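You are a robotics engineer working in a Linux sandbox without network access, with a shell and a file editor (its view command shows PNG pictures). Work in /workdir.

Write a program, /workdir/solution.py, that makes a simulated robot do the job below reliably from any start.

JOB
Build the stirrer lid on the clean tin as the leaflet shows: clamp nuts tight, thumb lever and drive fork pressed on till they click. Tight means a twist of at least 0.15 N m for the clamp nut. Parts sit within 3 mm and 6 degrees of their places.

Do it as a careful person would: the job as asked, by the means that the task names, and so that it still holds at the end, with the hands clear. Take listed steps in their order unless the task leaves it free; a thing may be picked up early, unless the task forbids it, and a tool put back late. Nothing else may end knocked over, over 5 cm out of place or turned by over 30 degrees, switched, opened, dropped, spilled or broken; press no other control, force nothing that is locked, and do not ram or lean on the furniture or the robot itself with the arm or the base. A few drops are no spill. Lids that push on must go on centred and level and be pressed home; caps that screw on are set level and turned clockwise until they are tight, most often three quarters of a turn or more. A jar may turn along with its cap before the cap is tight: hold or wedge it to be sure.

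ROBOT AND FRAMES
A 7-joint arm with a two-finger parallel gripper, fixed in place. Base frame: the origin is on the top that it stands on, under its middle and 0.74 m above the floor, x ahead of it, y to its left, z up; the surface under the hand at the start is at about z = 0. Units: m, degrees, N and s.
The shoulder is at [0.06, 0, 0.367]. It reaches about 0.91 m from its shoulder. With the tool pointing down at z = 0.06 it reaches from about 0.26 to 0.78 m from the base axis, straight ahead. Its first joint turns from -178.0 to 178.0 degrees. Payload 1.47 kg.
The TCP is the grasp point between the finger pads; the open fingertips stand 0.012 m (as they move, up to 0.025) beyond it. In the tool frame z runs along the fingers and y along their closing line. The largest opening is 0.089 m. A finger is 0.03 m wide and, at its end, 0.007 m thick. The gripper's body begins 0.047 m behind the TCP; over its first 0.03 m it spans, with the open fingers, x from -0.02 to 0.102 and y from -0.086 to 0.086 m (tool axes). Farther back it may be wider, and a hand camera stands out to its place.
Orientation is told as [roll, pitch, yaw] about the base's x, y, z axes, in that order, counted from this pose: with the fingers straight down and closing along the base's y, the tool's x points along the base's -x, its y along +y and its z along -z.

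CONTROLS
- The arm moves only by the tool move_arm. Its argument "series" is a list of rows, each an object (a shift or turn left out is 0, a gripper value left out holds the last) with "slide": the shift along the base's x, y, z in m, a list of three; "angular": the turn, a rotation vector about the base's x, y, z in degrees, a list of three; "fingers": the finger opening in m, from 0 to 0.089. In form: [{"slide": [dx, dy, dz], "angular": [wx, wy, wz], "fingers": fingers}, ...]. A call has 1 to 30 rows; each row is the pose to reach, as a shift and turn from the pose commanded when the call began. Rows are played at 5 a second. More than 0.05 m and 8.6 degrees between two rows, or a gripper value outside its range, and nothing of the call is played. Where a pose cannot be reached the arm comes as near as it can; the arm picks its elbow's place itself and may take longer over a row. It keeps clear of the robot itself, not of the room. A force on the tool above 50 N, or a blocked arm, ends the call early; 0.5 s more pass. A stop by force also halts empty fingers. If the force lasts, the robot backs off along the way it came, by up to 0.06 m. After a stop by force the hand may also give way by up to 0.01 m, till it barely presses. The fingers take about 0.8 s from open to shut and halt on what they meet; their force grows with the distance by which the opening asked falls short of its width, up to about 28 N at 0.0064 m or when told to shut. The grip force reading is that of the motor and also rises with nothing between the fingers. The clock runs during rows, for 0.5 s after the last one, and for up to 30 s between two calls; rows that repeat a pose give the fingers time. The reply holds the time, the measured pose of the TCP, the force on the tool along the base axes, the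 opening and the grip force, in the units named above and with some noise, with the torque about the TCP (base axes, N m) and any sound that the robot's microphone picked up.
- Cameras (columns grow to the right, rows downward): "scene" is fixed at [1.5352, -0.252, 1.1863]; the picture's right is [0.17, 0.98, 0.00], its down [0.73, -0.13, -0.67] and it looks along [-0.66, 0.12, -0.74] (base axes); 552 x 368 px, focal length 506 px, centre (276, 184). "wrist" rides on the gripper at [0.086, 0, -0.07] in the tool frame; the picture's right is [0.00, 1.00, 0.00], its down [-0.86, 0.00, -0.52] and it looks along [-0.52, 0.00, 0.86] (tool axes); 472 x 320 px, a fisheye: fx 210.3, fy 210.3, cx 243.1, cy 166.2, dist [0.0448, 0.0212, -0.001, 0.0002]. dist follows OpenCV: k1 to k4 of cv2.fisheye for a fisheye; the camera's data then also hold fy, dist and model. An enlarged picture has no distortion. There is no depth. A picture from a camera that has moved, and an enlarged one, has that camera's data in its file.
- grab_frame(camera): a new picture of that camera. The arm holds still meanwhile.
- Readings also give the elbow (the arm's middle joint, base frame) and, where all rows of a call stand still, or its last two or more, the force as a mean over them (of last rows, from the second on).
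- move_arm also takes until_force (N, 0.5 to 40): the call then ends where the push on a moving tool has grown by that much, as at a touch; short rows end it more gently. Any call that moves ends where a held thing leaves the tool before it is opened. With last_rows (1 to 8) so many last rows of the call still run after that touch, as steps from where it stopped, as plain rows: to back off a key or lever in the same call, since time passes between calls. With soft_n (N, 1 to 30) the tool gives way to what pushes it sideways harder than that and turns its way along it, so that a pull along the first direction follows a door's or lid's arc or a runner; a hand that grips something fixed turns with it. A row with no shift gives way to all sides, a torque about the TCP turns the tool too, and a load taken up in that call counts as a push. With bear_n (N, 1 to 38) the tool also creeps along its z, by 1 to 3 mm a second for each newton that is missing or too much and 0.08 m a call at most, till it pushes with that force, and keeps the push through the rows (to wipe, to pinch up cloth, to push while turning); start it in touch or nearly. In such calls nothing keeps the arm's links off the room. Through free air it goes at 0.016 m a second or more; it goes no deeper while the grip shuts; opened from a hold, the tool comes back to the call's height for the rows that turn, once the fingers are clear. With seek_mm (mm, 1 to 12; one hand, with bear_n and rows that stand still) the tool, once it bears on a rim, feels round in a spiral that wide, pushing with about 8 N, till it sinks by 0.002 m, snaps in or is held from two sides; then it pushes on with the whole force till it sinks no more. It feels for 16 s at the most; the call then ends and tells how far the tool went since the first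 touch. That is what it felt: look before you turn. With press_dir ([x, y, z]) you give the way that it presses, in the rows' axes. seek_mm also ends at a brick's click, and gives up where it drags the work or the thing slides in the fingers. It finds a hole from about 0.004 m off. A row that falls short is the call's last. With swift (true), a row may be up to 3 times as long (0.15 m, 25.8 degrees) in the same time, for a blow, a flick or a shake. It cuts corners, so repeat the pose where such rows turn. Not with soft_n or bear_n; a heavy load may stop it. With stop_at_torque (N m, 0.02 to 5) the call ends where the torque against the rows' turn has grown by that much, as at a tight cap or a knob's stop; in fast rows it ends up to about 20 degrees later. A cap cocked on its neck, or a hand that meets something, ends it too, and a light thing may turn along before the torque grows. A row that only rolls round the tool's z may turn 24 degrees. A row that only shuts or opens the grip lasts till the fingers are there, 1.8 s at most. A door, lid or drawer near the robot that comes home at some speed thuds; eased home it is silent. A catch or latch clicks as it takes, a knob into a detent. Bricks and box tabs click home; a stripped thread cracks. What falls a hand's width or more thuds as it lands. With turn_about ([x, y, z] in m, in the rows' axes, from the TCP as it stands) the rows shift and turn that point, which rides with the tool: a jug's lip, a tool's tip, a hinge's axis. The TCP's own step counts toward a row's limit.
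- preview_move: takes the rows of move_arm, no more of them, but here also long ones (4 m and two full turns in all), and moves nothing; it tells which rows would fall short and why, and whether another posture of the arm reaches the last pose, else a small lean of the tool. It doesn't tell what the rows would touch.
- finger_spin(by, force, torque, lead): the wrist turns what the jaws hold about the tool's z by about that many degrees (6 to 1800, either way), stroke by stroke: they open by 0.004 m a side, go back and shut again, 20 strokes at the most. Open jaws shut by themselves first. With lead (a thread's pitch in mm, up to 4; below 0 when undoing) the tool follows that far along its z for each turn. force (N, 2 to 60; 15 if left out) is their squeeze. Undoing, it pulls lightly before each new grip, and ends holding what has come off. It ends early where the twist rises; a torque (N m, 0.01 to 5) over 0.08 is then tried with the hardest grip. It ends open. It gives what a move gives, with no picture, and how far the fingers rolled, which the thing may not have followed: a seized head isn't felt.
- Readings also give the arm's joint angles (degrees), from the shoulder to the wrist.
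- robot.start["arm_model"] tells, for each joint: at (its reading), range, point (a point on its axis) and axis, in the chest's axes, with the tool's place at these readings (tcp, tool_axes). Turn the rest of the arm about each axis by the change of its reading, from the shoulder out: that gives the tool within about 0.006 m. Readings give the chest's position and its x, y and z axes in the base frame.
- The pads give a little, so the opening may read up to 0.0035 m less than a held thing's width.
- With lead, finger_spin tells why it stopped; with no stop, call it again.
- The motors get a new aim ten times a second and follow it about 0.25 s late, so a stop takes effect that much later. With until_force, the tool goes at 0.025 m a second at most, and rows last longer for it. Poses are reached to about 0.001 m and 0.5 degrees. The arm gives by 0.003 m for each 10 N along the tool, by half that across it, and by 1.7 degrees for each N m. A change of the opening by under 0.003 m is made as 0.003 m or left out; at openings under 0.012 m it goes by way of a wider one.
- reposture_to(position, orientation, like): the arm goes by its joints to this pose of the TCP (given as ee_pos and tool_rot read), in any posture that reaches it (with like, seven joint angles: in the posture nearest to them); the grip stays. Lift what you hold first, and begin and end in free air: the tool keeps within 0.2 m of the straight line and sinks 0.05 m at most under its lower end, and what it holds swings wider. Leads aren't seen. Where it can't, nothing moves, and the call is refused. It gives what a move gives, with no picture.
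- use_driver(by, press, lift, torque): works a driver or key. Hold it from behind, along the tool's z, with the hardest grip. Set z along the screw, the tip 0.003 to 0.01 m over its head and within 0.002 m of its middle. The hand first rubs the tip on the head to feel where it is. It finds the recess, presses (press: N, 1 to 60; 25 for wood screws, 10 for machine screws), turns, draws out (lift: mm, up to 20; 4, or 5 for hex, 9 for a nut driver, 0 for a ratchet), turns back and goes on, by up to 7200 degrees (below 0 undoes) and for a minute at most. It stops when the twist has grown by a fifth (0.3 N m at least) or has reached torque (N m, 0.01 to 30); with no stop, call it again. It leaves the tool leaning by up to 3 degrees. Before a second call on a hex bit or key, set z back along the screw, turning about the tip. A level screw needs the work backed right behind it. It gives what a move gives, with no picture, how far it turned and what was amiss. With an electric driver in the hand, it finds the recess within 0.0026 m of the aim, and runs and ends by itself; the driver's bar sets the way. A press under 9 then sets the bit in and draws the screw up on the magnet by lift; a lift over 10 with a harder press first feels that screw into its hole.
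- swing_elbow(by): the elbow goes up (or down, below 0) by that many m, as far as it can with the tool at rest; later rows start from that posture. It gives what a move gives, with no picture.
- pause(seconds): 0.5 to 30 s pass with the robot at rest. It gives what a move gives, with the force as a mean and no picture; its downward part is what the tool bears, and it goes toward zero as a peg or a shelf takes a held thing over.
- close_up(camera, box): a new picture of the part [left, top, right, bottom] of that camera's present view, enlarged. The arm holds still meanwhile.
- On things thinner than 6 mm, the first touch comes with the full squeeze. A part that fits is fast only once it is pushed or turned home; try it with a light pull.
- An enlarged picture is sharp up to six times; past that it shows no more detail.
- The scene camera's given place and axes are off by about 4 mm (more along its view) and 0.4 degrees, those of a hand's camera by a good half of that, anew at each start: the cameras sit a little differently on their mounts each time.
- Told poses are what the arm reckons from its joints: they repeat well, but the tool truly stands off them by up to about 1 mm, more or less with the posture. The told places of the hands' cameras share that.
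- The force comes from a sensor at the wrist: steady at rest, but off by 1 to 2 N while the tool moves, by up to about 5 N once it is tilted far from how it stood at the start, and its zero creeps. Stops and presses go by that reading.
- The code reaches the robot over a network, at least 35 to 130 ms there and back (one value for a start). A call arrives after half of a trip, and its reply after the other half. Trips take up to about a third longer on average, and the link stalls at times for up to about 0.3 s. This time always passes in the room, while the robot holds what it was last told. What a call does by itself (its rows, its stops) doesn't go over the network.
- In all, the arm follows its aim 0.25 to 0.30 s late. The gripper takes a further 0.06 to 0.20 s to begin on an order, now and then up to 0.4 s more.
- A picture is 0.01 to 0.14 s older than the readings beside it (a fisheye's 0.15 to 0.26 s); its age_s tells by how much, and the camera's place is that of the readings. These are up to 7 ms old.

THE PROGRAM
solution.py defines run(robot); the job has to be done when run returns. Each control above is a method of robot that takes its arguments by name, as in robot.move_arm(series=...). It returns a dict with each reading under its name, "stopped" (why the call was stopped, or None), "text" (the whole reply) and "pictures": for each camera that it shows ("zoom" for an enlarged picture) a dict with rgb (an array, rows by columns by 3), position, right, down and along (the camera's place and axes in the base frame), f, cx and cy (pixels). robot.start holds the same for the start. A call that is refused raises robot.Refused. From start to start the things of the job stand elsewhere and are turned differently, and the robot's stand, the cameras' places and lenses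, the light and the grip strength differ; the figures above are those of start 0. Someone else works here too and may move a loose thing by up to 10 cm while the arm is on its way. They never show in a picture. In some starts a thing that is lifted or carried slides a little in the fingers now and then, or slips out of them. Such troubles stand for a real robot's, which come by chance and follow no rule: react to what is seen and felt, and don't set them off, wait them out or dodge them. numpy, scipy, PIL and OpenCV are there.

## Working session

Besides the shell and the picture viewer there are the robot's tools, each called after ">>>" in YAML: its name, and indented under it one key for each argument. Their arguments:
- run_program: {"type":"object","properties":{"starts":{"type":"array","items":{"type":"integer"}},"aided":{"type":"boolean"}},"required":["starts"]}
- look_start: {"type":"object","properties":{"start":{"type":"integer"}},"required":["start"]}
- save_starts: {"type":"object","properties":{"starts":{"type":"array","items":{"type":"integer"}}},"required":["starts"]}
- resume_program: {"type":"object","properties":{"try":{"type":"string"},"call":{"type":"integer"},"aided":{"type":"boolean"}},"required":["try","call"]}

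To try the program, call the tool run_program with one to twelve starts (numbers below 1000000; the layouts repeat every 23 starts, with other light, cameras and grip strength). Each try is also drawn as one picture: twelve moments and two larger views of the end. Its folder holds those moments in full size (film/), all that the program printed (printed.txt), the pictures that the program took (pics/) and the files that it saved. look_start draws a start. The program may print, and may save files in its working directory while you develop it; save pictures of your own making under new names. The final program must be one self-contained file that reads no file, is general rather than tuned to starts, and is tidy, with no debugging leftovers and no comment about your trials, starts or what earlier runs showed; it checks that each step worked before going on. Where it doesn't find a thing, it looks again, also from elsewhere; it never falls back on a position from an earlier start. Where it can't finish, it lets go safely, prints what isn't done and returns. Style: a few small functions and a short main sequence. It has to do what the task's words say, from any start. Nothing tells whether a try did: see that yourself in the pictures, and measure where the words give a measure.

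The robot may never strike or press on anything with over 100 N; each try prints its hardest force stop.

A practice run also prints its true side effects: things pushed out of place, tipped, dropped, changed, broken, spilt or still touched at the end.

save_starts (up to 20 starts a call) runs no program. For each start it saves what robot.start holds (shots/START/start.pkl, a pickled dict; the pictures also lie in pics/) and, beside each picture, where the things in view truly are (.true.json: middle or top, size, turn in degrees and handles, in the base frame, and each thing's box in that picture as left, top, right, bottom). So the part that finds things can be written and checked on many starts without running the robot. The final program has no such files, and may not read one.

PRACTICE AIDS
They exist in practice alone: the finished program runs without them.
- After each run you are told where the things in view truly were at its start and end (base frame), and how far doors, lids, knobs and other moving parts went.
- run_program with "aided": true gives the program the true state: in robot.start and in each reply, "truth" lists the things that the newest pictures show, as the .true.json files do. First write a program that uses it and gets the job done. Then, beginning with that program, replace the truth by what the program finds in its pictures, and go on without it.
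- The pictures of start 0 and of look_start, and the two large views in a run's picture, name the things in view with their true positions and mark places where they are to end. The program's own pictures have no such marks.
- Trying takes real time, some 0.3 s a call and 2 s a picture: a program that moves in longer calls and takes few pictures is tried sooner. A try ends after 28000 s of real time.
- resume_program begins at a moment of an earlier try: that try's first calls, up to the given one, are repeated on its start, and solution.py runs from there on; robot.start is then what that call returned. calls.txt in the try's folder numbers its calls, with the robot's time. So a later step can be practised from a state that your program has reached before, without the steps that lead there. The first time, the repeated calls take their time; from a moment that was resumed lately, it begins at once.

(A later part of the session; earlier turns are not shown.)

View /workdir/tmp/a.png

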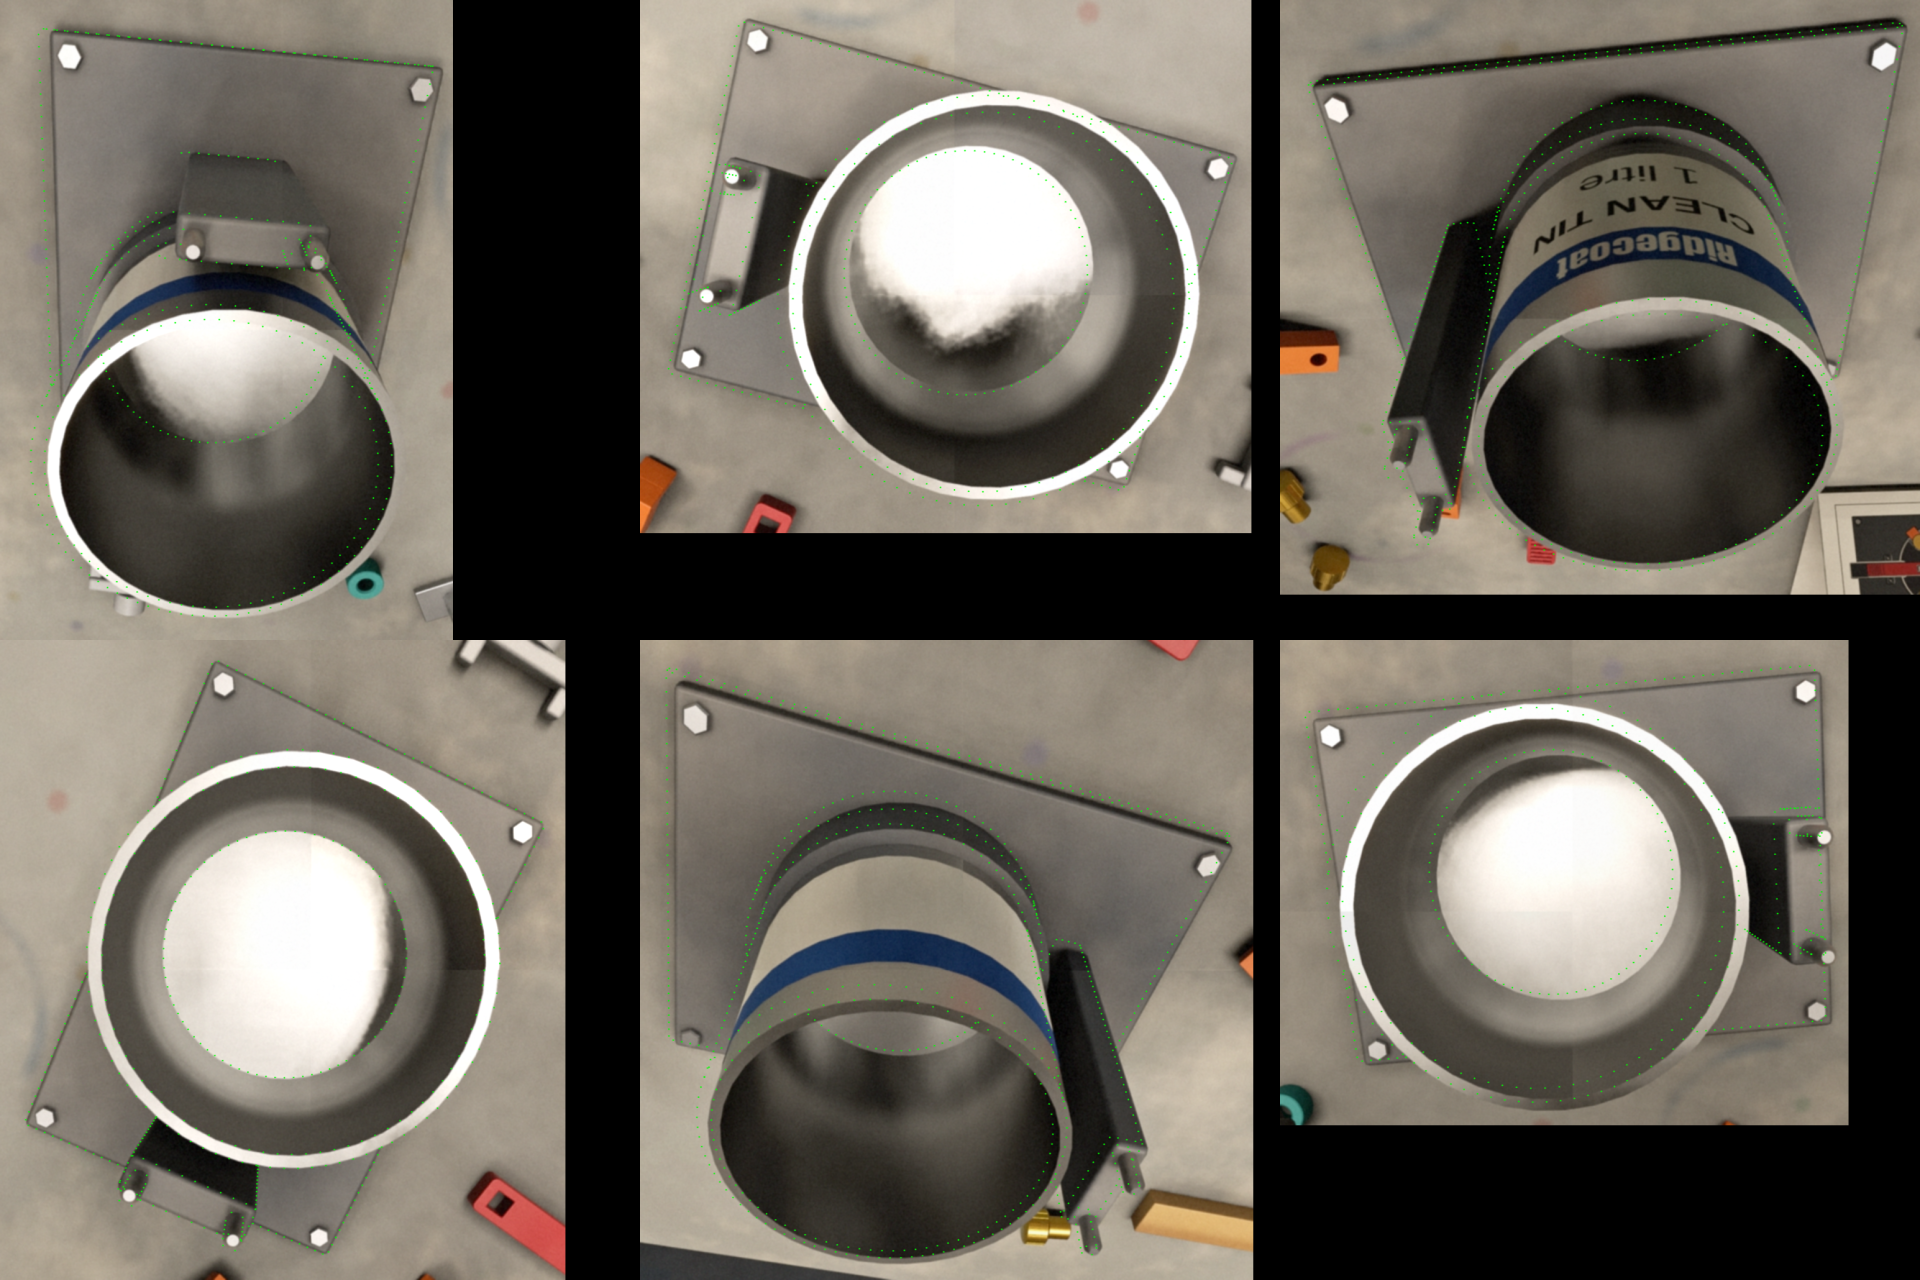

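```bash
cd /workdir && wc -l src/*.py && cat src/a_geom.py src/b_models.py
```

```text
  152 src/a_geom.py
  134 src/b_models.py
  245 src/c_vision.py
  187 src/d_arm.py
  200 src/e_plan.py
  189 src/f_bench.py
  321 src/g_job.py
 1428 total
import itertools
from collections import namedtuple
from dataclasses import dataclass, field
from functools import lru_cache, partial

import cv2
import numpy as np
from numpy.linalg import inv, norm
from scipy.spatial.transform import Rotation

# Lengths are in mm and angles in degrees; a pose is a 4 x 4 matrix.

X, Y, Z = np.eye(3)


def pose(place=(0, 0, 0), turn=(0, 0, 0)):
    """Pose from a place and a rotation vector."""
    T = np.eye(4)
    T[:3, :3] = Rotation.from_rotvec(np.radians(turn)).as_matrix()
    T[:3, 3] = place
    return T


def turned(axis, angle):
    return pose(turn=axis * angle)


def turn_of(T):
    return np.degrees(Rotation.from_matrix(T[..., :3, :3]).as_rotvec())


def carry(T, points):
    """The points moved by a pose, or by each of several poses."""
    return points @ np.swapaxes(T[..., :3, :3], -1, -2) + (T[:3, 3] if T.ndim == 2 else T[:, None, :3, 3])


def raised(T, height):
    return pose(Z * height) @ T


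def unit(v):
    return v / (norm(v, axis=-1, keepdims=True) + 1e-12)


# ---------------------------------------------------------------- shapes

def box(x, y, z, corner=0.0, frame=np.eye(4), sign=1):
    """A block over three ranges, with rounded upright corners; sign -1 cuts it away."""
    low, high = np.transpose([x, y, z])
    return frame @ pose((low + high) / 2), np.abs(high - low) / 2, corner, sign


def rod(radius, z, x=0.0, y=0.0, frame=np.eye(4), sign=1):
    return box((x - radius, x + radius), (y - radius, y + radius), z, radius, frame, sign)


def outline(half, corner, step):
    """Points round a rounded rectangle, and their outward normals."""
    points, normals = [], []
    for k, (sx, sy) in enumerate([(1, 1), (-1, 1), (-1, -1), (1, -1)]):
        centre = (half[:2] - corner) * (sx, sy)
        arc = (np.arange(n := round(1.57 * corner / step)) + 0.5) / max(n, 1)
        for a in (k + arc) * np.pi / 2:
            normals.append((np.cos(a), np.sin(a)))
            points.append(centre + corner * np.array(normals[-1]))
        out = np.array([(0, 1), (-1, 0), (0, -1), (1, 0)][k])
        length = 2 * (half[k % 2] - corner)
        for s in (np.arange(n := int(np.ceil(length / step - 1e-6))) + 0.5) / max(n, 1):
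            normals.append(out)
            points.append(centre + corner * out + s * length * np.array([-out[1], out[0]]))
    return np.pad(np.reshape(points, (-1, 2)), ((0, 0), (0, 1))), np.pad(np.reshape(normals, (-1, 2)), ((0, 0), (0, 1)))


class Shape:
    """A union of blocks, less the cut ones. It knows its distance field and its edges."""

    def __init__(self, *blocks, step=2.0):
        frames, halves, corners, signs = map(np.array, zip(*blocks))
        self.blocks, self.step = blocks, step
        self.into = inv(frames).astype(np.float32)
        self.half, self.corner, self.solid = halves.astype(np.float32), corners.astype(np.float32), signs > 0
        rims, uprights = [], []
        for T, half, corner, sign in blocks:
            R = T[:3, :3]
            points, normals = outline(half, corner, step)
            for end in (-1, 1):
                rims.append(np.hstack([carry(T, points + end * half[2] * Z), normals @ R.T,
                                       np.tile(end * R[:, 2], (len(points), 1))]))
            count = int(np.ceil(2 * half[2] / step))
            centres = {(sx * (half[0] - corner) + 0.0, sy * (half[1] - corner) + 0.0) for sx in (-1, 1) for sy in (-1, 1)}
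            for (x, y), z in itertools.product(centres, (np.arange(count) + 0.5) / count * 2 - 1):
                if corner == 0:
                    rims.append([np.r_[carry(T, np.array([x, y, z * half[2]])), R[:, 0], R[:, 1]]])
                elif sign > 0:
                    uprights.append(np.r_[carry(T, np.array([x, y, z * half[2]])), R[:, 2], corner])
        point, a, b = np.split(np.vstack(rims), 3, axis=1)
        filled = sum(self.distance(point + 0.2 * (i * a + j * b)) < 0 for i in (-1, 1) for j in (-1, 1))
        self.points, self.tangents = point[filled % 2 == 1], np.cross(a, b)[filled % 2 == 1]
        self.uprights = np.reshape(uprights, (-1, 7))
        self.middle = (self.points.min(0) + self.points.max(0)) / 2
        self.radius = norm(self.points - self.middle, axis=1).max()
        cloud = np.random.default_rng(0).uniform(self.points.min(0), self.points.max(0), (3000, 3))
        self.core = cloud[self.distance(cloud) < -0.3][:60]

    def distance(self, points):
        """Signed distance, a little short of the true one off the corners."""
        p = np.reshape(points, (-1, 3)).astype(np.float32).T
        q = np.abs(self.into[:, :3, :3] @ p + self.into[:, :3, 3:]) - self.half[..., None]
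        r = self.corner[:, None]
        x, y = q[:, 0] + r, q[:, 1] + r
        d = np.maximum(np.hypot(np.maximum(x, 0), np.maximum(y, 0)) + np.minimum(np.maximum(x, y), 0) - r, q[:, 2])
        d = np.maximum(d[self.solid].min(0), -d[~self.solid].min(0, initial=np.inf))
        return d.reshape(np.shape(points)[:-1])

    def free_way(self, points, ends):
        """How far one gets from each point toward its end before entering the shape; infinite if all the way."""
        length = norm(ends - points, axis=1)
        rays, gone = (ends - points) / length[:, None], np.full(len(points), 0.6)
        hit, live = np.zeros(len(points), bool), np.arange(len(points))
        while len(live):
            d = self.distance(points[live] + rays[live] * gone[live, None])
            hit[live] = d < -0.08
            gone[live] += np.where(d < -0.08, d, np.maximum(d, np.minimum(0.5 * gone[live], 2)))
            live = live[~hit[live] & (gone[live] < length[live])]
        return np.where(hit, gone, np.inf)

    def hides(self, points, eye):
        return np.isfinite(self.free_way(points, eye))

    def edges(self, eye):
        """The edge points and their directions that are seen from the eye."""
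        centre, axis, radius = np.split(self.uprights, [3, 6], axis=1)
        toward = eye - centre
        toward -= axis * np.sum(toward * axis, 1, keepdims=True)
        cos = np.minimum(radius / (norm(toward, axis=1, keepdims=True) + 1e-9), 1)
        sides = np.vstack([centre + radius * (cos * unit(toward) + s * np.sqrt(1 - cos ** 2) * unit(np.cross(axis, toward)))
                           for s in (-1, 1)])
        bare = self.distance(sides) > -0.02
        points = np.vstack([self.points, sides[bare]])
        tangents = np.vstack([self.tangents, np.vstack([axis, axis])[bare]])
        seen = ~self.hides(points, eye) & (np.abs(np.sum(unit(eye - points) * tangents, 1)) < 0.97)
        return points[seen], tangents[seen]

    def skin(self, step):
        """Points all over the surface."""
        points = []
        for T, half, corner, _ in self.blocks:
            for inset in np.arange(0, half[:2].min(), step):
                ring = outline(half - inset, max(corner - inset, 0), step)[0]
                points += [carry(T, ring + z * Z) for z in np.linspace(-1, 1, 2 if inset else 2 + int(2 * half[2] / step)) * half[2]]
        points = np.vstack(points)
        return points[self.distance(points) > -0.1]


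FINGERTIP = 25.0  # how far the nearly shut fingertips stand beyond the TCP


def fingertip(opening):
    return FINGERTIP - 56.3 + np.sqrt(56.3 ** 2 - (opening / 2 - 8.5) ** 2)


@lru_cache(None)
def finger_shape(opening):
    """The fingers and their links in the tool frame."""
    tip, y = fingertip(opening), opening / 2
    fingers = [box(x, (s * (y + y0), s * (y + y1)), z) for s in (-1, 1) for x, y0, y1, z in [
        ((-16, 16), 0, 7, (tip - 41, tip)), ((-8.5, 8.5), 5, 13.5, (tip - 41, tip - 8)),
        ((-15, 15), 1, 19, (-50, tip - 40)), ((-9, 9), 10, 36, (-60, tip - 48))]]
    return Shape(*fingers, box((-9, 9), (-55 - 0.75 * y, 55 + 0.75 * y), (-85, tip - 55)), step=6)


PALM = Shape(box((-28, 35), (-54, 54), (-90, -45), 12), box((-39, 41), (-55, 55), (-155, -90), 20),
             box((-58, -30), (-28, 28), (-122, -77)), rod(45, (-290, -155)), box((35, 90), (-8, 8), (-135, -85)),
             box((-15, 15), (-15, 15), (-28, 4), frame=pose((86, 0, -70), (0, -31, 0))), step=8)
STAND = Shape(box((-137, 137), (-137, 213), (0, 100)), rod(68, (100, 370), 60), rod(35, (100, 900), -100, 165), step=20)
STUDS = [turned(Z, a) for a in (55, 125, -125, -55)]  # seen from the lid's middle, 44 mm out

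JIG = Shape(box((-94.5, 115), (-75, 75), (0, 5.5)), rod(60, (5.5, 24)), rod(55.1, (24, 132)),
            rod(51, (12, 132), sign=-1), box((65.6, 77.3), (-19.5, 19.5), (5.5, 130), 1.5),
            *[rod(2.5, (130, 146.5), 71.5, y) for y in (-15, 15)], step=4)
PADDLE = Shape(rod(49.3, (0, 5)), rod(43, (0, 5), sign=-1), rod(7.1, (5, 49)), rod(3.95, (49, 181)),
               *[box((7, 44.5), (-1, 1), (-19, 19), frame=turned(Z, a) @ pose((0, 0, 25), (20, 0, 0))) for a in (0, 180)],
               step=3)
LID = Shape(rod(50, (0, 10)), rod(57.8, (10, 13.8)), rod(12.75, (13.8, 32.3)), rod(4.45, (0, 32.3), sign=-1),
            box((-72.2, -19.7), (-16.6, 16.6), (13.8, 24.1)), box((-67.8, -23.4), (-13.55, 13.55), (19.9, 24.1), sign=-1),
            box((22.3, 37.5), (-7.6, 7.6), (13.8, 43.6), 1), box((26.3, 33.5), (-3.6, 3.6), (43.6, 52.7)),
            box((51.3, 124.2), (-10.6, 10.6), (10.2, 24.1), 2), rod(2.7, (24.1, 34.6), 61.9),
            *[rod(2.85, (13.8, 36.5), 44, frame=T) for T in STUDS],
            *[box((48, 56), (y - 1.2, y + 1.2), (13.8, 17), frame=T) for T in STUDS for y in (-10.5, 10.5)], step=2.5)
SEAL = Shape(rod(9.9, (0, 13.9)), rod(4.4, (0, 13.9), sign=-1), step=1.3)
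CLAMP = Shape(box((-9, 21.8), (-7.85, 7.85), (0, 11.7)), box((15.7, 21.8), (-7.85, 7.85), (-11.7, 0)),
              rod(3.6, (0, 11.7), sign=-1), step=1.6)
NUT = Shape(rod(6.95, (0, 13.5)), rod(10.9, (13.5, 27)), rod(3.1, (0, 11), sign=-1), step=1.3)
SLIDE = Shape(box((-20.5, 20.5), (-11.85, 11.85), (0, 4.6)), box((-6.2, 6.2), (-5.85, 5.85), (4.6, 24), 1.5), step=1.6)
SPRING = Shape(rod(6.2, (0, 17)), rod(5.2, (0, 17), sign=-1), step=1.3)
LEVER = Shape(box((-9.5, 72.1), (-8.85, 8.85), (0, 11.5), 2), box((-4.4, 4.4), (-4.4, 4.4), (0, 11.5), sign=-1))
FORK = Shape(rod(9, (0, 11)), rod(4.35, (0, 11), sign=-1), box((-23.8, 23.8), (-5.9, 5.9), (11, 18.9)),
             *[box((s * 17.3, s * 23.8), (-4.6, 4.6), (18.9, 29.2)) for s in (-1, 1)], step=1.6)
REST = Shape(box((-100, 100), (-13.5, 13.5), (0, 12)), step=4)
PAGE = pose((0, -96, 1.5), (-29.6, 0, 0))
LEAFLET = Shape(box((-210, 210), (-96, 96), (0, 1.5)), box((-210, 210), (0, 3), (0, 304), frame=PAGE),
                *[box((x + 0.8, x + 99.8), (-0.5, 0), (z + 0.8, z + 87.5), frame=PAGE)
                  for x in (-201.2, -100.6, 0, 100.6) for z in (7.5, 95.8, 184.1)],
                box((105, 196), (-1, 0), (12, 75), frame=PAGE), step=10)


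def flats(axis, width, centre, half, cost=0):
    """A place for the pads: the closing direction, the width, and points on the plane midway between the faces."""
    grid = np.stack(np.meshgrid(*[np.linspace(-h, h, 7 if h else 1) for h in half]), -1).reshape(-1, 3)
    return [(axis, width, grid + centre, cost)]


def barrel(radius, centre, half, cost=0, every=15):
    """Places for the pads on an upright cylinder."""
    return [flats(carry(turned(Z, angle), X), 2 * radius, centre, Z * half, cost)[0] for angle in range(0, 180, every)]


@dataclass(eq=False)
class Kind:
    """A sort of thing. The rests are the turns in which it can lie on the table, the usual one first."""
    name: str
    shape: Shape
    hue: float = None  # the angle of its tint from red toward yellow; grey things have none
    rests: list = field(default_factory=lambda: [(0, 0, 0)])
    fold: int = 1  # how often in a turn about its z it looks the same
    count: int = 1
    shiny: bool = False
    pinches: list = ()

    def __post_init__(self):
        turns = [pose(turn=turn) for turn in self.rests]
        spans = [carry(T, self.shape.points) for T in turns]
        self.rests = [pose(-(p.min(0) + p.max(0) * (1, 1, 0)) * (0.5, 0.5, 1)) @ T for T, p in zip(turns, spans)]

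    def contrast(self, colours):
        """The channels in which its edges show best."""
        if self.shiny:
            return np.dstack([0.4 * colours[..., 0], np.tanh(colours[..., 1:] / 0.7)])
        return colours * np.float32([1.7, 1.3, 1.3])

    def paint(self, colours):
        """How well each colour suits it, from 0 to 1."""
        red, yellow = np.moveaxis(np.nan_to_num(colours[..., 1:]), -1, 0)
        strength = np.hypot(red, yellow)
        if self.hue is None:
            return np.clip((0.4 - strength) / 0.25, 0, 1)
        off = np.abs((np.degrees(np.arctan2(yellow, red)) - self.hue + 180) % 360 - 180)
        return np.clip((strength - 0.12) / 0.15, 0, 1) * np.clip((22 - off) / 10, 0, 1)


ROUND = 24
KINDS = {kind.name: kind for kind in [
    Kind("jig", JIG),
    Kind("leaflet", LEAFLET),
    Kind("lid", LID, pinches=barrel(12.9, Z * 25, 6) + flats(Y, 15.6, (30, 0, 34), (6, 0, 8)) + flats(X, 15.6, (30, 0, 37), (0, 6, 5))
         + [pinch for T in STUDS for pinch in barrel(3, carry(T, 44 * X + 29 * Z), 7, 6, 30)]),
    Kind("clamp rest", REST, 58, fold=2),
    Kind("paddle", PADDLE, fold=2, pinches=barrel(4, Z * 165, 13)),
    Kind("lever", LEVER, -3, pinches=flats(Y, 18, (5, 0, 7), (12, 0, 4))),
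    Kind("seal", SEAL, 180, fold=ROUND, pinches=barrel(10, Z * 8.5, 4.5)),
    Kind("clamp", CLAMP, 48, [(0, -26, 0)], count=4, pinches=flats(Y, 16, (6, 0, 7.5), (12, 0, 3.5))),
    Kind("nut", NUT, 78, [(0, -90, 0), (0, 0, 0)], ROUND, 4, shiny=True, pinches=barrel(11, Z * 22, 5)),
    Kind("slide", SLIDE, fold=2, pinches=flats(Y, 12, (0, 0, 17), (5, 0, 6)) + flats(X, 12.5, (0, 0, 17), (0, 4, 6))),
    Kind("fork", FORK, None, [(100.5, 0, 0), (0, 0, 0)], 2,
         pinches=flats(X, 48, (0, 0, 19), (0, 5, 7)) + flats(Y, 18, (0, 0, 7), (0, 0, 4)) + flats(X, 18, (0, 0, 5), (0, 0, 4), 2)),
    Kind("spring", SPRING, fold=ROUND, pinches=barrel(6.3, Z * 12, 5))]}


@dataclass(eq=False)
class Thing:
    kind: Kind
    pose: np.ndarray
    score: float = 0.0  # how well it matched the pictures
    loose: bool = True

    @property
    def middle(self):
        return carry(self.pose, self.kind.shape.middle)

    @property
    def points(self):
        return carry(self.pose, self.kind.shape.points)

    def hides(self, points, eye):
        back = inv(self.pose)
        return self.kind.shape.hides(carry(back, points), carry(back, eye))
```

```bash
cd /workdir && cat src/c_vision.py
```

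```text
# ---------------------------------------------------------------- seeing

@dataclass
class Camera:
    """What is learnt about the hand camera: its true pose seen from the told one, and the tint of the table."""
    mount: np.ndarray = field(default_factory=pose)
    white: np.ndarray = field(default_factory=lambda: np.zeros(2, np.float32))


class Picture:
    """A flat picture from the hand camera; its channels are brightness, red over green and green over blue, as logarithms."""

    def __init__(self, logs, told, camera, focal, centre, tool, opening):
        self.told, self.camera, self.focal, self.centre = told, camera, focal, centre
        self.tool, self.opening, self.maps = tool, opening, {}
        logs = cv2.GaussianBlur(logs, (0, 0), 0.8)
        self.image = np.dstack([logs.mean(2), -np.diff(logs, axis=2)])

    @property
    def pose(self):
        return self.told @ self.camera.mount

    @property
    def eye(self):
        return self.pose[:3, 3]

    def project(self, points):
        seen = carry(inv(self.pose), points)
        return seen[..., :2] / np.maximum(seen[..., 2:], 1) * self.focal + self.centre

    def sample(self, pixels):
        """The colours at a table of pixels, with the table as white; not a number outside."""
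        colours = cv2.remap(self.image, pixels.astype(np.float32), None, cv2.INTER_LINEAR, borderValue=(np.nan,) * 3)
        return colours - np.r_[np.float32(0), self.camera.white]

    def frames(self, points):
        pixels = self.project(points)
        return ((pixels > 3) & (pixels < np.subtract(self.image.shape[1::-1], 4))).all(1)

    def shows(self, points, others):
        """Which points lie in the picture, with neither the fingers nor other things in front."""
        shown, back, eye = self.frames(points), inv(self.tool), self.eye
        shown[shown] = ~finger_shape(round(self.opening) + 2).hides(carry(back, points[shown]), carry(back, eye))
        for other in others:
            near = shown & (norm(np.cross(unit(points - eye), other.middle - eye), axis=1) < other.kind.shape.radius)
            if near.any():
                shown[near] = ~other.hides(points[near], eye)
        return shown

    def clues(self, kind, shrink):
        """At a smaller scale: eight maps of how clear an edge lies in each direction, and one of the kind's paint."""
        if self.maps.get("of") != (kind, shrink):
            small = cv2.resize(self.image, None, fx=1 / shrink, fy=1 / shrink, interpolation=cv2.INTER_AREA)
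            small[..., 1:] -= self.camera.white
            dy, dx = np.nan_to_num(np.gradient(kind.contrast(small), axis=(0, 1)))
            xx, xy, yy = (cv2.GaussianBlur((a * b).sum(2), (0, 0), 0.8) for a, b in [(dx, dx), (dx, dy), (dy, dy)])
            maps = [np.maximum((xx - yy) * np.cos(a) + 2 * xy * np.sin(a), 0) / (xx + yy + 0.03 ** 2)
                    for a in np.arange(8, dtype=np.float32) * np.pi / 4]
            maps = np.array([*(cv2.GaussianBlur(m * m, (0, 0), 0.8) for m in maps), kind.paint(small)], np.float32)
            maps[:, [0, -1]] = maps[..., [0, -1]] = -1  # the border stands for all that is outside
            self.maps = {"of": (kind, shrink), "clues": maps}
        return self.maps["clues"]

    def find_edges(self, kind, points, tangents, reach):
        """For edge points: the way across each, how far that way an edge is seen, how clear it is, and a pixel's size."""
        across, pixels = unit(np.cross(points - self.eye, tangents)), self.project(points)
        normal, along = (self.project(points + 0.01 * way) - pixels for way in (across, tangents))
        size = 0.01 / (norm(normal, axis=1) + 1e-9)
        reach = max(2, reach / np.median(size))
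        steps = np.arange(-2 * round(reach) - 3, 2 * round(reach) + 4) / 2
        lines = pixels[:, None] + steps[:, None] * unit(normal)[:, None]
        profile = kind.contrast(sum(self.sample(lines + k * unit(along)[:, None]) for k in (-1.5, 0, 1.5)) / 3)
        slope = np.nan_to_num(norm(profile[:, 2:] - profile[:, :-2], axis=2))
        before, here, after, steps = slope[:, :-2], slope[:, 1:-1], slope[:, 2:], steps[2:-2]
        merit = np.sqrt(here) * np.exp(-(steps / reach) ** 2) * (here > after) * (here >= before)
        best = np.arange(len(points)), merit.argmax(1)
        shift = steps[best[1]] + 0.25 * (before - after)[best] / np.minimum((before - 2 * here + after)[best], -1e-9)
        clear = np.clip((here[best] - 0.02) / 0.06, 0, 1) * (merit[best] > 0)
        return across, np.where(clear > 0, shift, 0) * size, clear, size


def seen_edges(thing, picture, others):
    """The thing's edge points and directions, in its own frame, that the picture should show."""
    if not picture.frames(thing.points).any():
        return np.zeros((2, 0, 3))
    points, tangents = thing.kind.shape.edges(carry(inv(thing.pose), picture.eye))
    shown = picture.shows(carry(thing.pose, points), [other for other in others if other is not thing])
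    return points[shown], tangents[shown]


def painted(thing, pictures, others):
    """How much of the thing's outline is filled with its colour."""
    core, marks = carry(thing.pose, thing.kind.shape.core), [[0.5]]
    for picture in pictures:
        points = core[picture.shows(core, [other for other in others if other is not thing])]
        if len(points):
            marks.append(thing.kind.paint(picture.sample(picture.project(points)[None]))[0])
    return np.concatenate(marks).mean()


ON_TABLE = (20, 20, 0.5, 0.2, 0.2, 20)


def fit(thing, pictures, others, reach, spread=ON_TABLE, frame=None, mount_spread=(0,) * 6):
    """Moves the thing till its edges lie on those in the pictures, and scores the match from 0 to 1.

    The spreads tell how far the thing (along and about the frame's axes) and the camera may be from where they are thought."""
    stiffness, camera = 0.1 / (np.r_[spread, mount_spread] + 1e-4) ** 2, pictures[0].camera
    frame = pose(thing.middle) if frame is None else frame
    start, axes, mount, change = inv(frame) @ thing.pose, frame[:3, :3], camera.mount, np.zeros(12)
    for turn, reach in enumerate(np.geomspace(reach, 0.6, 8)):
        if turn in (0, 4):
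            views = [(picture, *seen_edges(thing, picture, others)) for picture in pictures]
            views = [view for view in views if len(view[1]) > 10]
        H, g, marks = np.diag(stiffness), -stiffness * change, []
        for picture, points, tangents in views:
            points, R = carry(thing.pose, points), picture.pose[:3, :3]
            across, shift, clear, size = picture.find_edges(thing.kind, points, tangents @ thing.pose[:3, :3].T, reach)
            J = np.hstack([across @ axes, np.radians(np.cross(points - carry(frame, change[:3]), across)) @ axes,
                           -across @ R, -np.radians(np.cross(points - picture.eye, across)) @ R])
            weight = clear / (1 + (shift / np.maximum(0.5 * reach, size)) ** 2) ** 2 / np.maximum(size / 0.4, 1) ** 2
            weight *= min(1, 30 / len(points))
            H, g = H + J.T @ (J * weight[:, None]), g + J.T @ (weight * shift)
            marks.append(clear * np.exp(-0.5 * (shift / np.maximum(0.35, 0.8 * size)) ** 2))
        change += np.linalg.solve(H, g)
        thing.pose = frame @ pose(change[:3], change[3:6]) @ start
        camera.mount = mount @ pose(change[6:9], change[9:])
    thing.score = sum(map(np.sum, marks)) / (sum(map(len, marks)) + 0.1 * len(thing.kind.shape.points))
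    return thing.score


def best_fit(thing, poses, pictures, others, spread, frame=None):
    """A copy of the thing, fitted from whichever of the poses leads to the best match."""
    trials, others = [Thing(thing.kind, T) for T in poses], [other for other in others if other is not thing]
    return max(trials, key=lambda trial: fit(trial, pictures, others, 3, spread, frame))


@lru_cache(None)
def sketch(shape, direction):
    """Some of the edges that are seen from a direction, which is given in whole numbers."""
    points, tangents = shape.edges(shape.middle + unit(np.array(direction) + 0.01) * max(300, 4 * shape.radius))
    some = np.random.default_rng(0).permutation(len(points))[:64]
    return points[some], tangents[some]


def sweep(kind, turns, spots, picture, shrink):
    """For such a thing at some neighbouring spots in each of the turns: the match, and the share that is in the picture."""
    maps, spot, core = picture.clues(kind, shrink), spots.mean(0), kind.shape.core[:16]
    height, width = maps.shape[1:]
    lens = np.c_[np.eye(3, 2) * picture.focal, np.r_[picture.centre + 0.5, shrink]] / shrink @ inv(picture.pose)[:3]
    shifts, results = np.float32(lens[:, :3] @ (spots - spot).T)[:, None], []
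    turns = pose(spot) @ turns
    for T, toward in zip(lens @ turns, unit((inv(turns) @ np.r_[picture.eye, 1])[:, :3] - kind.shape.middle)):
        points, tangents = sketch(kind.shape, tuple(np.round(4 * toward)))
        seen, ahead = carry(T, np.vstack([points, core])), tangents @ T[:, :3].T
        along = ahead * seen[:len(points), 2:] - seen[:len(points)] * ahead[:, 2:]
        layers = np.full((len(seen), 1), 8, np.int32)
        layers[:len(points), 0] = np.round(np.arctan2(along[:, 1], along[:, 0]) / np.pi * 8 + 4) % 8
        x, y, z = shifts + np.float32(seen).T[..., None]
        u, v = (np.clip(a / np.maximum(z, 1), 0, size - 1).astype(np.int32) for a, size in [(x, width), (y, height)])
        edges, paint = np.split(maps.take((layers * height + v) * width + u), [len(points)])
        results.append([np.maximum(edges, 0).mean(0) * np.abs(paint).mean(0) ** 2, (edges >= 0).mean(0)])
    return np.transpose(results, (1, 2, 0))


def promising(kind, points, picture, shrink, window):
    """Which points have the kind's paint near them and, if it is grey, crossing edges."""
    maps, framed = np.maximum(picture.clues(kind, shrink), 0), picture.frames(points)
    good = cv2.blur(maps[8], (5, 5)) > 0.3
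    if kind.hue is None:
        edges = np.array([cv2.blur(m, (2 * window, 2 * window)) for m in maps[:8]])
        good = (np.minimum(edges[:4], edges[4:]).max(0) > 0.018) & (cv2.blur(maps[8], (window, window)) > 0.7)
    u, v = (picture.project(points[framed]) / shrink - 0.5).astype(int).T
    framed[framed] = good[v, u]
    return framed


def guesses(kind, rest, pictures, others, area, count):
    """The likeliest poses of such a thing at rest in a level area given by two corners, and how far off they may be."""
    low, high = np.array(area, float)
    girth = norm(carry(rest, kind.shape.points)[:, :2], axis=1).max()
    step = np.clip(girth / 13, 2, 8)
    spots = np.stack(np.meshgrid(*map(np.arange, low[:2], high[:2], (step, step)), low[2]), -1).reshape(-1, 3)
    lift = Z * min(carry(rest, kind.shape.middle)[2], 25)
    yaws = np.arange(0, 360 / (kind.fold if abs(rest[2, 2]) > 0.99 else 1), min(10, 100 * step / girth))
    turns = np.array([turned(Z, yaw) @ rest for yaw in yaws])
    scales = [picture.focal / norm((low + high) / 2 - picture.eye) for picture in pictures]
    shrinks = [max(1, round(step * scale / 2.6)) for scale in scales]
    likely = np.array([promising(kind, spots + lift, picture, shrink, round(girth * scale / shrink))
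                       for picture, scale, shrink in zip(pictures, scales, shrinks)])
    spots, likely = spots[likely.any(0)], likely[:, likely.any(0)]
    framed, shown = np.array([(p.frames(spots + lift), p.shows(spots + lift, others)) for p in pictures]).transpose(1, 0, 2)
    keep = (likely & shown).sum(0) > 0.6 * shown.sum(0)
    spots, open_to = spots[keep], (shown | ~framed)[:, keep]
    sums, cells = np.zeros((2, len(spots), len(turns))), np.floor(spots[:, :2] / max(120, 2 * girth)) @ (1000, 1)
    for (picture, shrink, here), cell in itertools.product(zip(pictures, shrinks, open_to), np.unique(cells)):
        group = here & (cells == cell)
        if any(picture.frames(spots[group] + girth * way / 2).any() for way in (X, -X, Y, -Y)):
            sums[:, group] += sweep(kind, turns, spots[group], picture, shrink)
    scores, best = sums[0] / (sums[1] + 0.4), []
    while len(best) < count and scores.max(initial=0) > 0.02:
        spot, turn = np.unravel_index(scores.argmax(), scores.shape)
        best.append(pose(spots[spot]) @ turns[turn])
        scores[np.ix_(norm(spots - spots[spot], axis=1) < 4 * step, np.cos(np.radians(yaws - yaws[turn])) > 0.8)] = 0
        scores[norm(spots - spots[spot], axis=1) < girth] *= 0.8
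    return best, step


def overlap(thing, other):
    """Whether two things would lie in each other."""
    return any(np.mean(a.kind.shape.distance(carry(inv(a.pose) @ b.pose, b.kind.shape.core)) < 0) > 0.1
               for a, b in [(thing, other), (other, thing)])


def surroundings(thing, margin, pictures, others):
    """The colours seen on the level on which the thing lies, a margin away from it."""
    points = thing.points
    ring = np.unique(np.argmax(points[:, :2] @ outline(np.ones(3), 1, 0.1)[0][:, :2].T, 0))
    ring = points[ring] + margin * unit((points[ring] - thing.middle) * (1, 1, 0))
    ring[:, 2] = points[:, 2].min()
    return np.vstack([p.sample(p.project(ring)[None])[0, p.shows(ring, [thing, *others])] for p in pictures])


def on_table(thing, pictures, others):
    """How far what lies round the thing has the table's grey, and not the colour of the floor."""
    return np.r_[KINDS["jig"].paint(surroundings(thing, 10, pictures, others)), 0.5].mean()


def search(kind, pictures, others, area, count, rests):
    """Up to so many things of a kind in the area, the best matches first."""
    trials, found = [], []
    for rest in rests:
        poses, step = guesses(kind, rest, pictures, others, area, 2 + 3 * count)
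        for T in poses:
            trials.append(trial := Thing(kind, T))
            fit(trial, pictures, others, 1.3 * step)
            trial.score *= painted(trial, pictures, others) * on_table(trial, pictures, others)
    for picture in pictures:
        picture.maps = {}
    for thing in sorted(trials, key=lambda trial: -trial.score):
        if len(found) < count and not any(overlap(thing, other) for other in [*found, *others]):
            found.append(thing)
    return found
```

```bash
cd /workdir && cat src/f_bench.py
```

```text
# ---------------------------------------------------------------- moving and looking

class Setback(Exception):
    """Something did not go as it should."""


SURE = 0.3  # the least score of a thing that is seen close by


class Bench:
    """The things as last seen, and the ways to move and look among them."""

    def __init__(self, robot):
        self.arm = Arm(robot)
        self.model = self.arm.model
        self.things = [Thing(Kind("stand", STAND), pose(), loose=False)]
        self.table = None  # an outline that surely lies on the table
        self.held, self.hold, self.width = None, None, 0  # what is in the hand, its pose there, and its width
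        self.grasp, self.shunned = pose(), []  # the last grasp, and those that came before a setback
        self.last_seen = {}  # for each kind, where one went missing

    def all(self, name):
        return [thing for thing in self.things if thing.kind.name == name]

    def without(self, thing):
        return [other for other in self.things if other is not thing]

    def lose(self, thing, why):
        """Forgets where the thing is, so that it will be looked for."""
        self.things, self.held = self.without(thing), None
        self.last_seen[thing.kind] = thing.middle
        raise Setback(f"the {thing.kind.name} {why}")

    def check(self, stopped=None):
        """Keeps track of the held thing, and raises a setback if it is gone or the arm was stopped."""
        if self.held:
            if stopped:
                self.arm.wait(1)
            self.held.pose = self.arm.pose @ self.hold
            if self.arm.opening < self.width - 5:
                self.lose(self.held, "slipped out of the hand")
        if stopped:
            raise Setback(f"the arm stopped: {stopped}")

    def move(self, goal, step=30.0, touch=None):
        """A straight move; with a touch in newtons, it tells whether that ended it."""
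        stopped = self.arm.line(goal, step, **({"until_force": touch} if touch else {}))
        touched = bool(stopped) and "as much as was asked" in stopped
        self.check(None if touched else stopped)
        return touched

    def room(self, relief, tools):
        """How far the hand and its load stay over all that is near them."""
        room = hand_room(relief, tools, np.full(len(tools), max(self.arm.opening - 2 * GAP, 0)))
        if self.held:
            room = np.minimum(room, relief.room(carry(tools @ self.hold, self.held.kind.shape.points), 14))
        return room

    def ways(self, relief, end):
        """Lists of postures that lead over all things to the end posture, the shortest first."""
        ups, downs = ([tuple(q) for q in (joints, *self.model.postures_over(joints))] for joints in (self.arm.joints, end))

        @lru_cache(None)
        def clear(a, b):
            passed = np.linspace(a, b, 2 + int(span(a, b) / 0.07))[1:]
            return self.room(relief, self.model.forward(passed)[0]).min() > 18 and arm_room(self.model, relief, passed, 52).min() > 0

        routes = [list(itertools.pairwise(dict.fromkeys([ups[0], up, down, downs[0]]))) for up in ups for down in downs]
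        for legs in sorted(routes, key=lambda legs: sum(0.3 + span(a, b) for a, b in legs)):
            if all(clear(a, b) for a, b in legs[::2] + legs[1::2]):
                yield [q for a, b in legs for q in np.linspace(a, b, 2 + int(span(a, b) / 2))[1:]]

    def swing(self, joints):
        """A move by the joints; tells whether the arm took up that posture."""
        self.check(self.arm.swing(joints))
        return np.abs(self.arm.joints - joints).max() < 0.15

    def travel(self, goal, opening=None):
        """Goes straight up, across by the joints and straight down to the goal."""
        relief = Relief(self.without(self.held))
        if (lift := 30 - self.room(relief, self.arm.pose[None])[0]) > 2:
            self.move(raised(self.arm.aim, lift))
        if opening is not None and abs(opening - self.arm.opening) > 1:
            self.arm.grip(opening)
        over = raised(goal, max(30 - self.room(relief, goal[None])[0], 0))
        for skipped in range(6):
            ends, reached = self.model.postures(over)
            way = next(itertools.islice(self.ways(relief, ends[0]), skipped, None), None) if reached[0] else None
            if way:
                all(map(self.swing, way))
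            if norm((self.arm.pose - over)[:3] * (300, 300, 300, 1)) < 20:
                return self.move(goal)
            if not way and skipped < 3:
                self.move(raised(self.arm.aim, 25))
                over = raised(over, 25)
        raise Setback("the arm finds no way")

    def picture(self, points, margin, pixels=1030):
        """A picture from where the hand is of these points and so many mm round them."""
        seen = carry(inv(self.arm.pose @ CAMERA), points)
        rays, pad = seen[:, :2] / np.maximum(seen[:, 2:], 20), margin / max(seen[:, 2].min(), 60)
        low, high = np.clip(rays.min(0) - pad, -0.9, 0.7), np.clip(rays.max(0) + pad, -0.7, 0.85)
        return self.arm.photo(low, high, min(1250, pixels / (high - low).max()))

    def viewpoints(self, target, distance):
        """Tool poses from which the camera has a free view of the target, the nearest first."""
        relief = Relief(self.without(self.held))
        tools = np.array([pose(target, Z * yaw) @ turned(Y, tilt) @ DOWN @ pose(-carry(CAMERA, distance * np.array([0, -0.1, 1])))
                          for yaw in range(0, 360, 20) for tilt in (-15, 0, 20, 45)])
        joints, good = self.model.postures(tools)
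        good &= (self.room(relief, tools) > 25) & (arm_room(self.model, relief, joints) > 0)
        good &= (np.abs(joints[:, 5]) > STRAIGHT) & (np.abs(joints[:, 6]) < 2.7)
        sights = np.stack([target + share * ((tools @ CAMERA)[:, :3, 3] - target) for share in np.linspace(0.25, 1, 30)], 1)
        costs = norm(joints - self.arm.joints, axis=1) + 5 * (relief.room(sights, 7) < 0) + 3 * (1 + tools[:, 2, 2])
        return tools[good][np.argsort(costs[good])]

    def two_pictures(self, points, target, distance, pixels=1030):
        """Pictures of the points from two sides."""
        views, pictures = self.viewpoints(target, distance), []
        while len(views) and len(pictures) < 2:
            self.travel(views[0])
            pictures.append(self.picture(points, 5, pixels))
            views = views[norm((views @ CAMERA)[:, :3, 3] - pictures[-1].eye, axis=1) > 0.7 * distance]
        if not pictures:
            raise Setback("the hand cannot get a view")
        return pictures

    def lookout(self, reach, height, azimuth):
        return pose(self.model.shoulder * X, Z * azimuth) @ pose((reach, 0, height), Y * -18) @ turned(Z, 180) @ DOWN

    def overview(self, reach, height, azimuths):
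        """Pictures of the whole table."""
        pictures = []
        for azimuth in azimuths if self.arm.pose[1, 3] > 0 else azimuths[::-1]:
            self.travel(self.lookout(reach, height, azimuth))
            pictures.append(self.arm.photo((-0.62, -0.92), (0.62, 0.42), 770))
        return pictures

    def survey(self):
        """Finds all things, and how the camera sits on the hand."""
        self.move(raised(self.arm.pose, max(450 - self.arm.pose[2, 3], 0)))
        x, y, _ = self.arm.pose[:3, 3] - self.model.shoulder
        self.arm.swing(self.model.postures(self.lookout(460, 530, np.degrees(np.arctan2(y, x))))[0][0])
        pictures, camera = self.overview(*LOOKOUTS[0]), self.arm.camera
        camera.white += np.nanmedian(pictures[2].image[300:, :, 1:], (0, 1))
        for kind in KINDS.values():
            self.things += search(kind, pictures, self.things, TABLE_AREA, kind.count, kind.rests[:1])
            if kind.name == "jig":
                camera.white += np.nanmedian(surroundings(self.things[1], 25, pictures, self.things)[:, 1:], 0)
                fit(self.things[1], pictures, [], 4, mount_spread=MOUNT_SPREAD)
        self.calibrate(self.things[1], pictures)
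        for thing in self.things[2:]:
            fit(thing, pictures, self.things, 3)
        self.table = cv2.convexHull(np.float32([thing.middle[:2] for thing in self.things[1:]]))

    def calibrate(self, jig, pictures):
        """Looks at the jig from all round, which tells both its place and the camera's."""
        views, pictures = self.viewpoints(carry(jig.pose, np.array([15, 0, 110])), 230), list(pictures)
        joints = self.model.postures(views)[0]
        for twist, lean in zip(np.linspace(-2.6, 2.6, 6), itertools.cycle((-0.2, 0.3))):
            self.travel(views[np.argmin(np.abs(joints[:, 6] - twist) + np.abs(views[:, 2, 0] - lean))])
            pictures.append(self.picture(jig.points, 6))
        for reach in (4, 1.5):
            fit(jig, pictures, self.things, reach, (20, 20, 1, 0.2, 0.2, 20), mount_spread=MOUNT_SPREAD)

    def look_round(self, kind, spot, reach):
        """Looks from two sides for a thing of this kind within reach of a spot, and adds it if it is there."""
        corners = spot + (reach + kind.shape.radius) * np.array([X + Y, X - Y, Y - X, -X - Y])
        pictures = self.two_pictures(np.vstack([corners, spot + Z * kind.shape.radius]), spot, 150 + 1.1 * (reach + kind.shape.radius))
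        found = search(kind, pictures, self.things, (spot - reach * (X + Y), spot + reach * (X + Y)), 1, kind.rests)
        self.things += [thing for thing in found if thing.score > SURE]
        return any(thing.score > SURE for thing in found)

    def find(self, kind):
        """Finds a thing that is missing: near its last place, or else anywhere on the table."""
        if kind in self.last_seen and self.look_round(kind, self.last_seen[kind] * (1, 1, 0), 115):
            return
        for reach, height, azimuths in LOOKOUTS:
            for guess in search(kind, self.overview(reach, height, azimuths), self.things, TABLE_AREA, 3, kind.rests):
                if self.look_round(kind, guess.middle * (1, 1, 0), 25):
                    return
        raise Setback(f"a {kind.name} is nowhere to be seen")


LOOKOUTS = [(460, 530, (56, 28, 0, -28, -56)), (600, 450, (45, 22, 0, -22, -45)), (330, 450, (70, 35, 0, -35, -70))]
TABLE_AREA = (100, -750, 0), (980, 650, 0)
MOUNT_SPREAD = 2.5, 2.5, 2.5, 0.3, 0.3, 0.3
```

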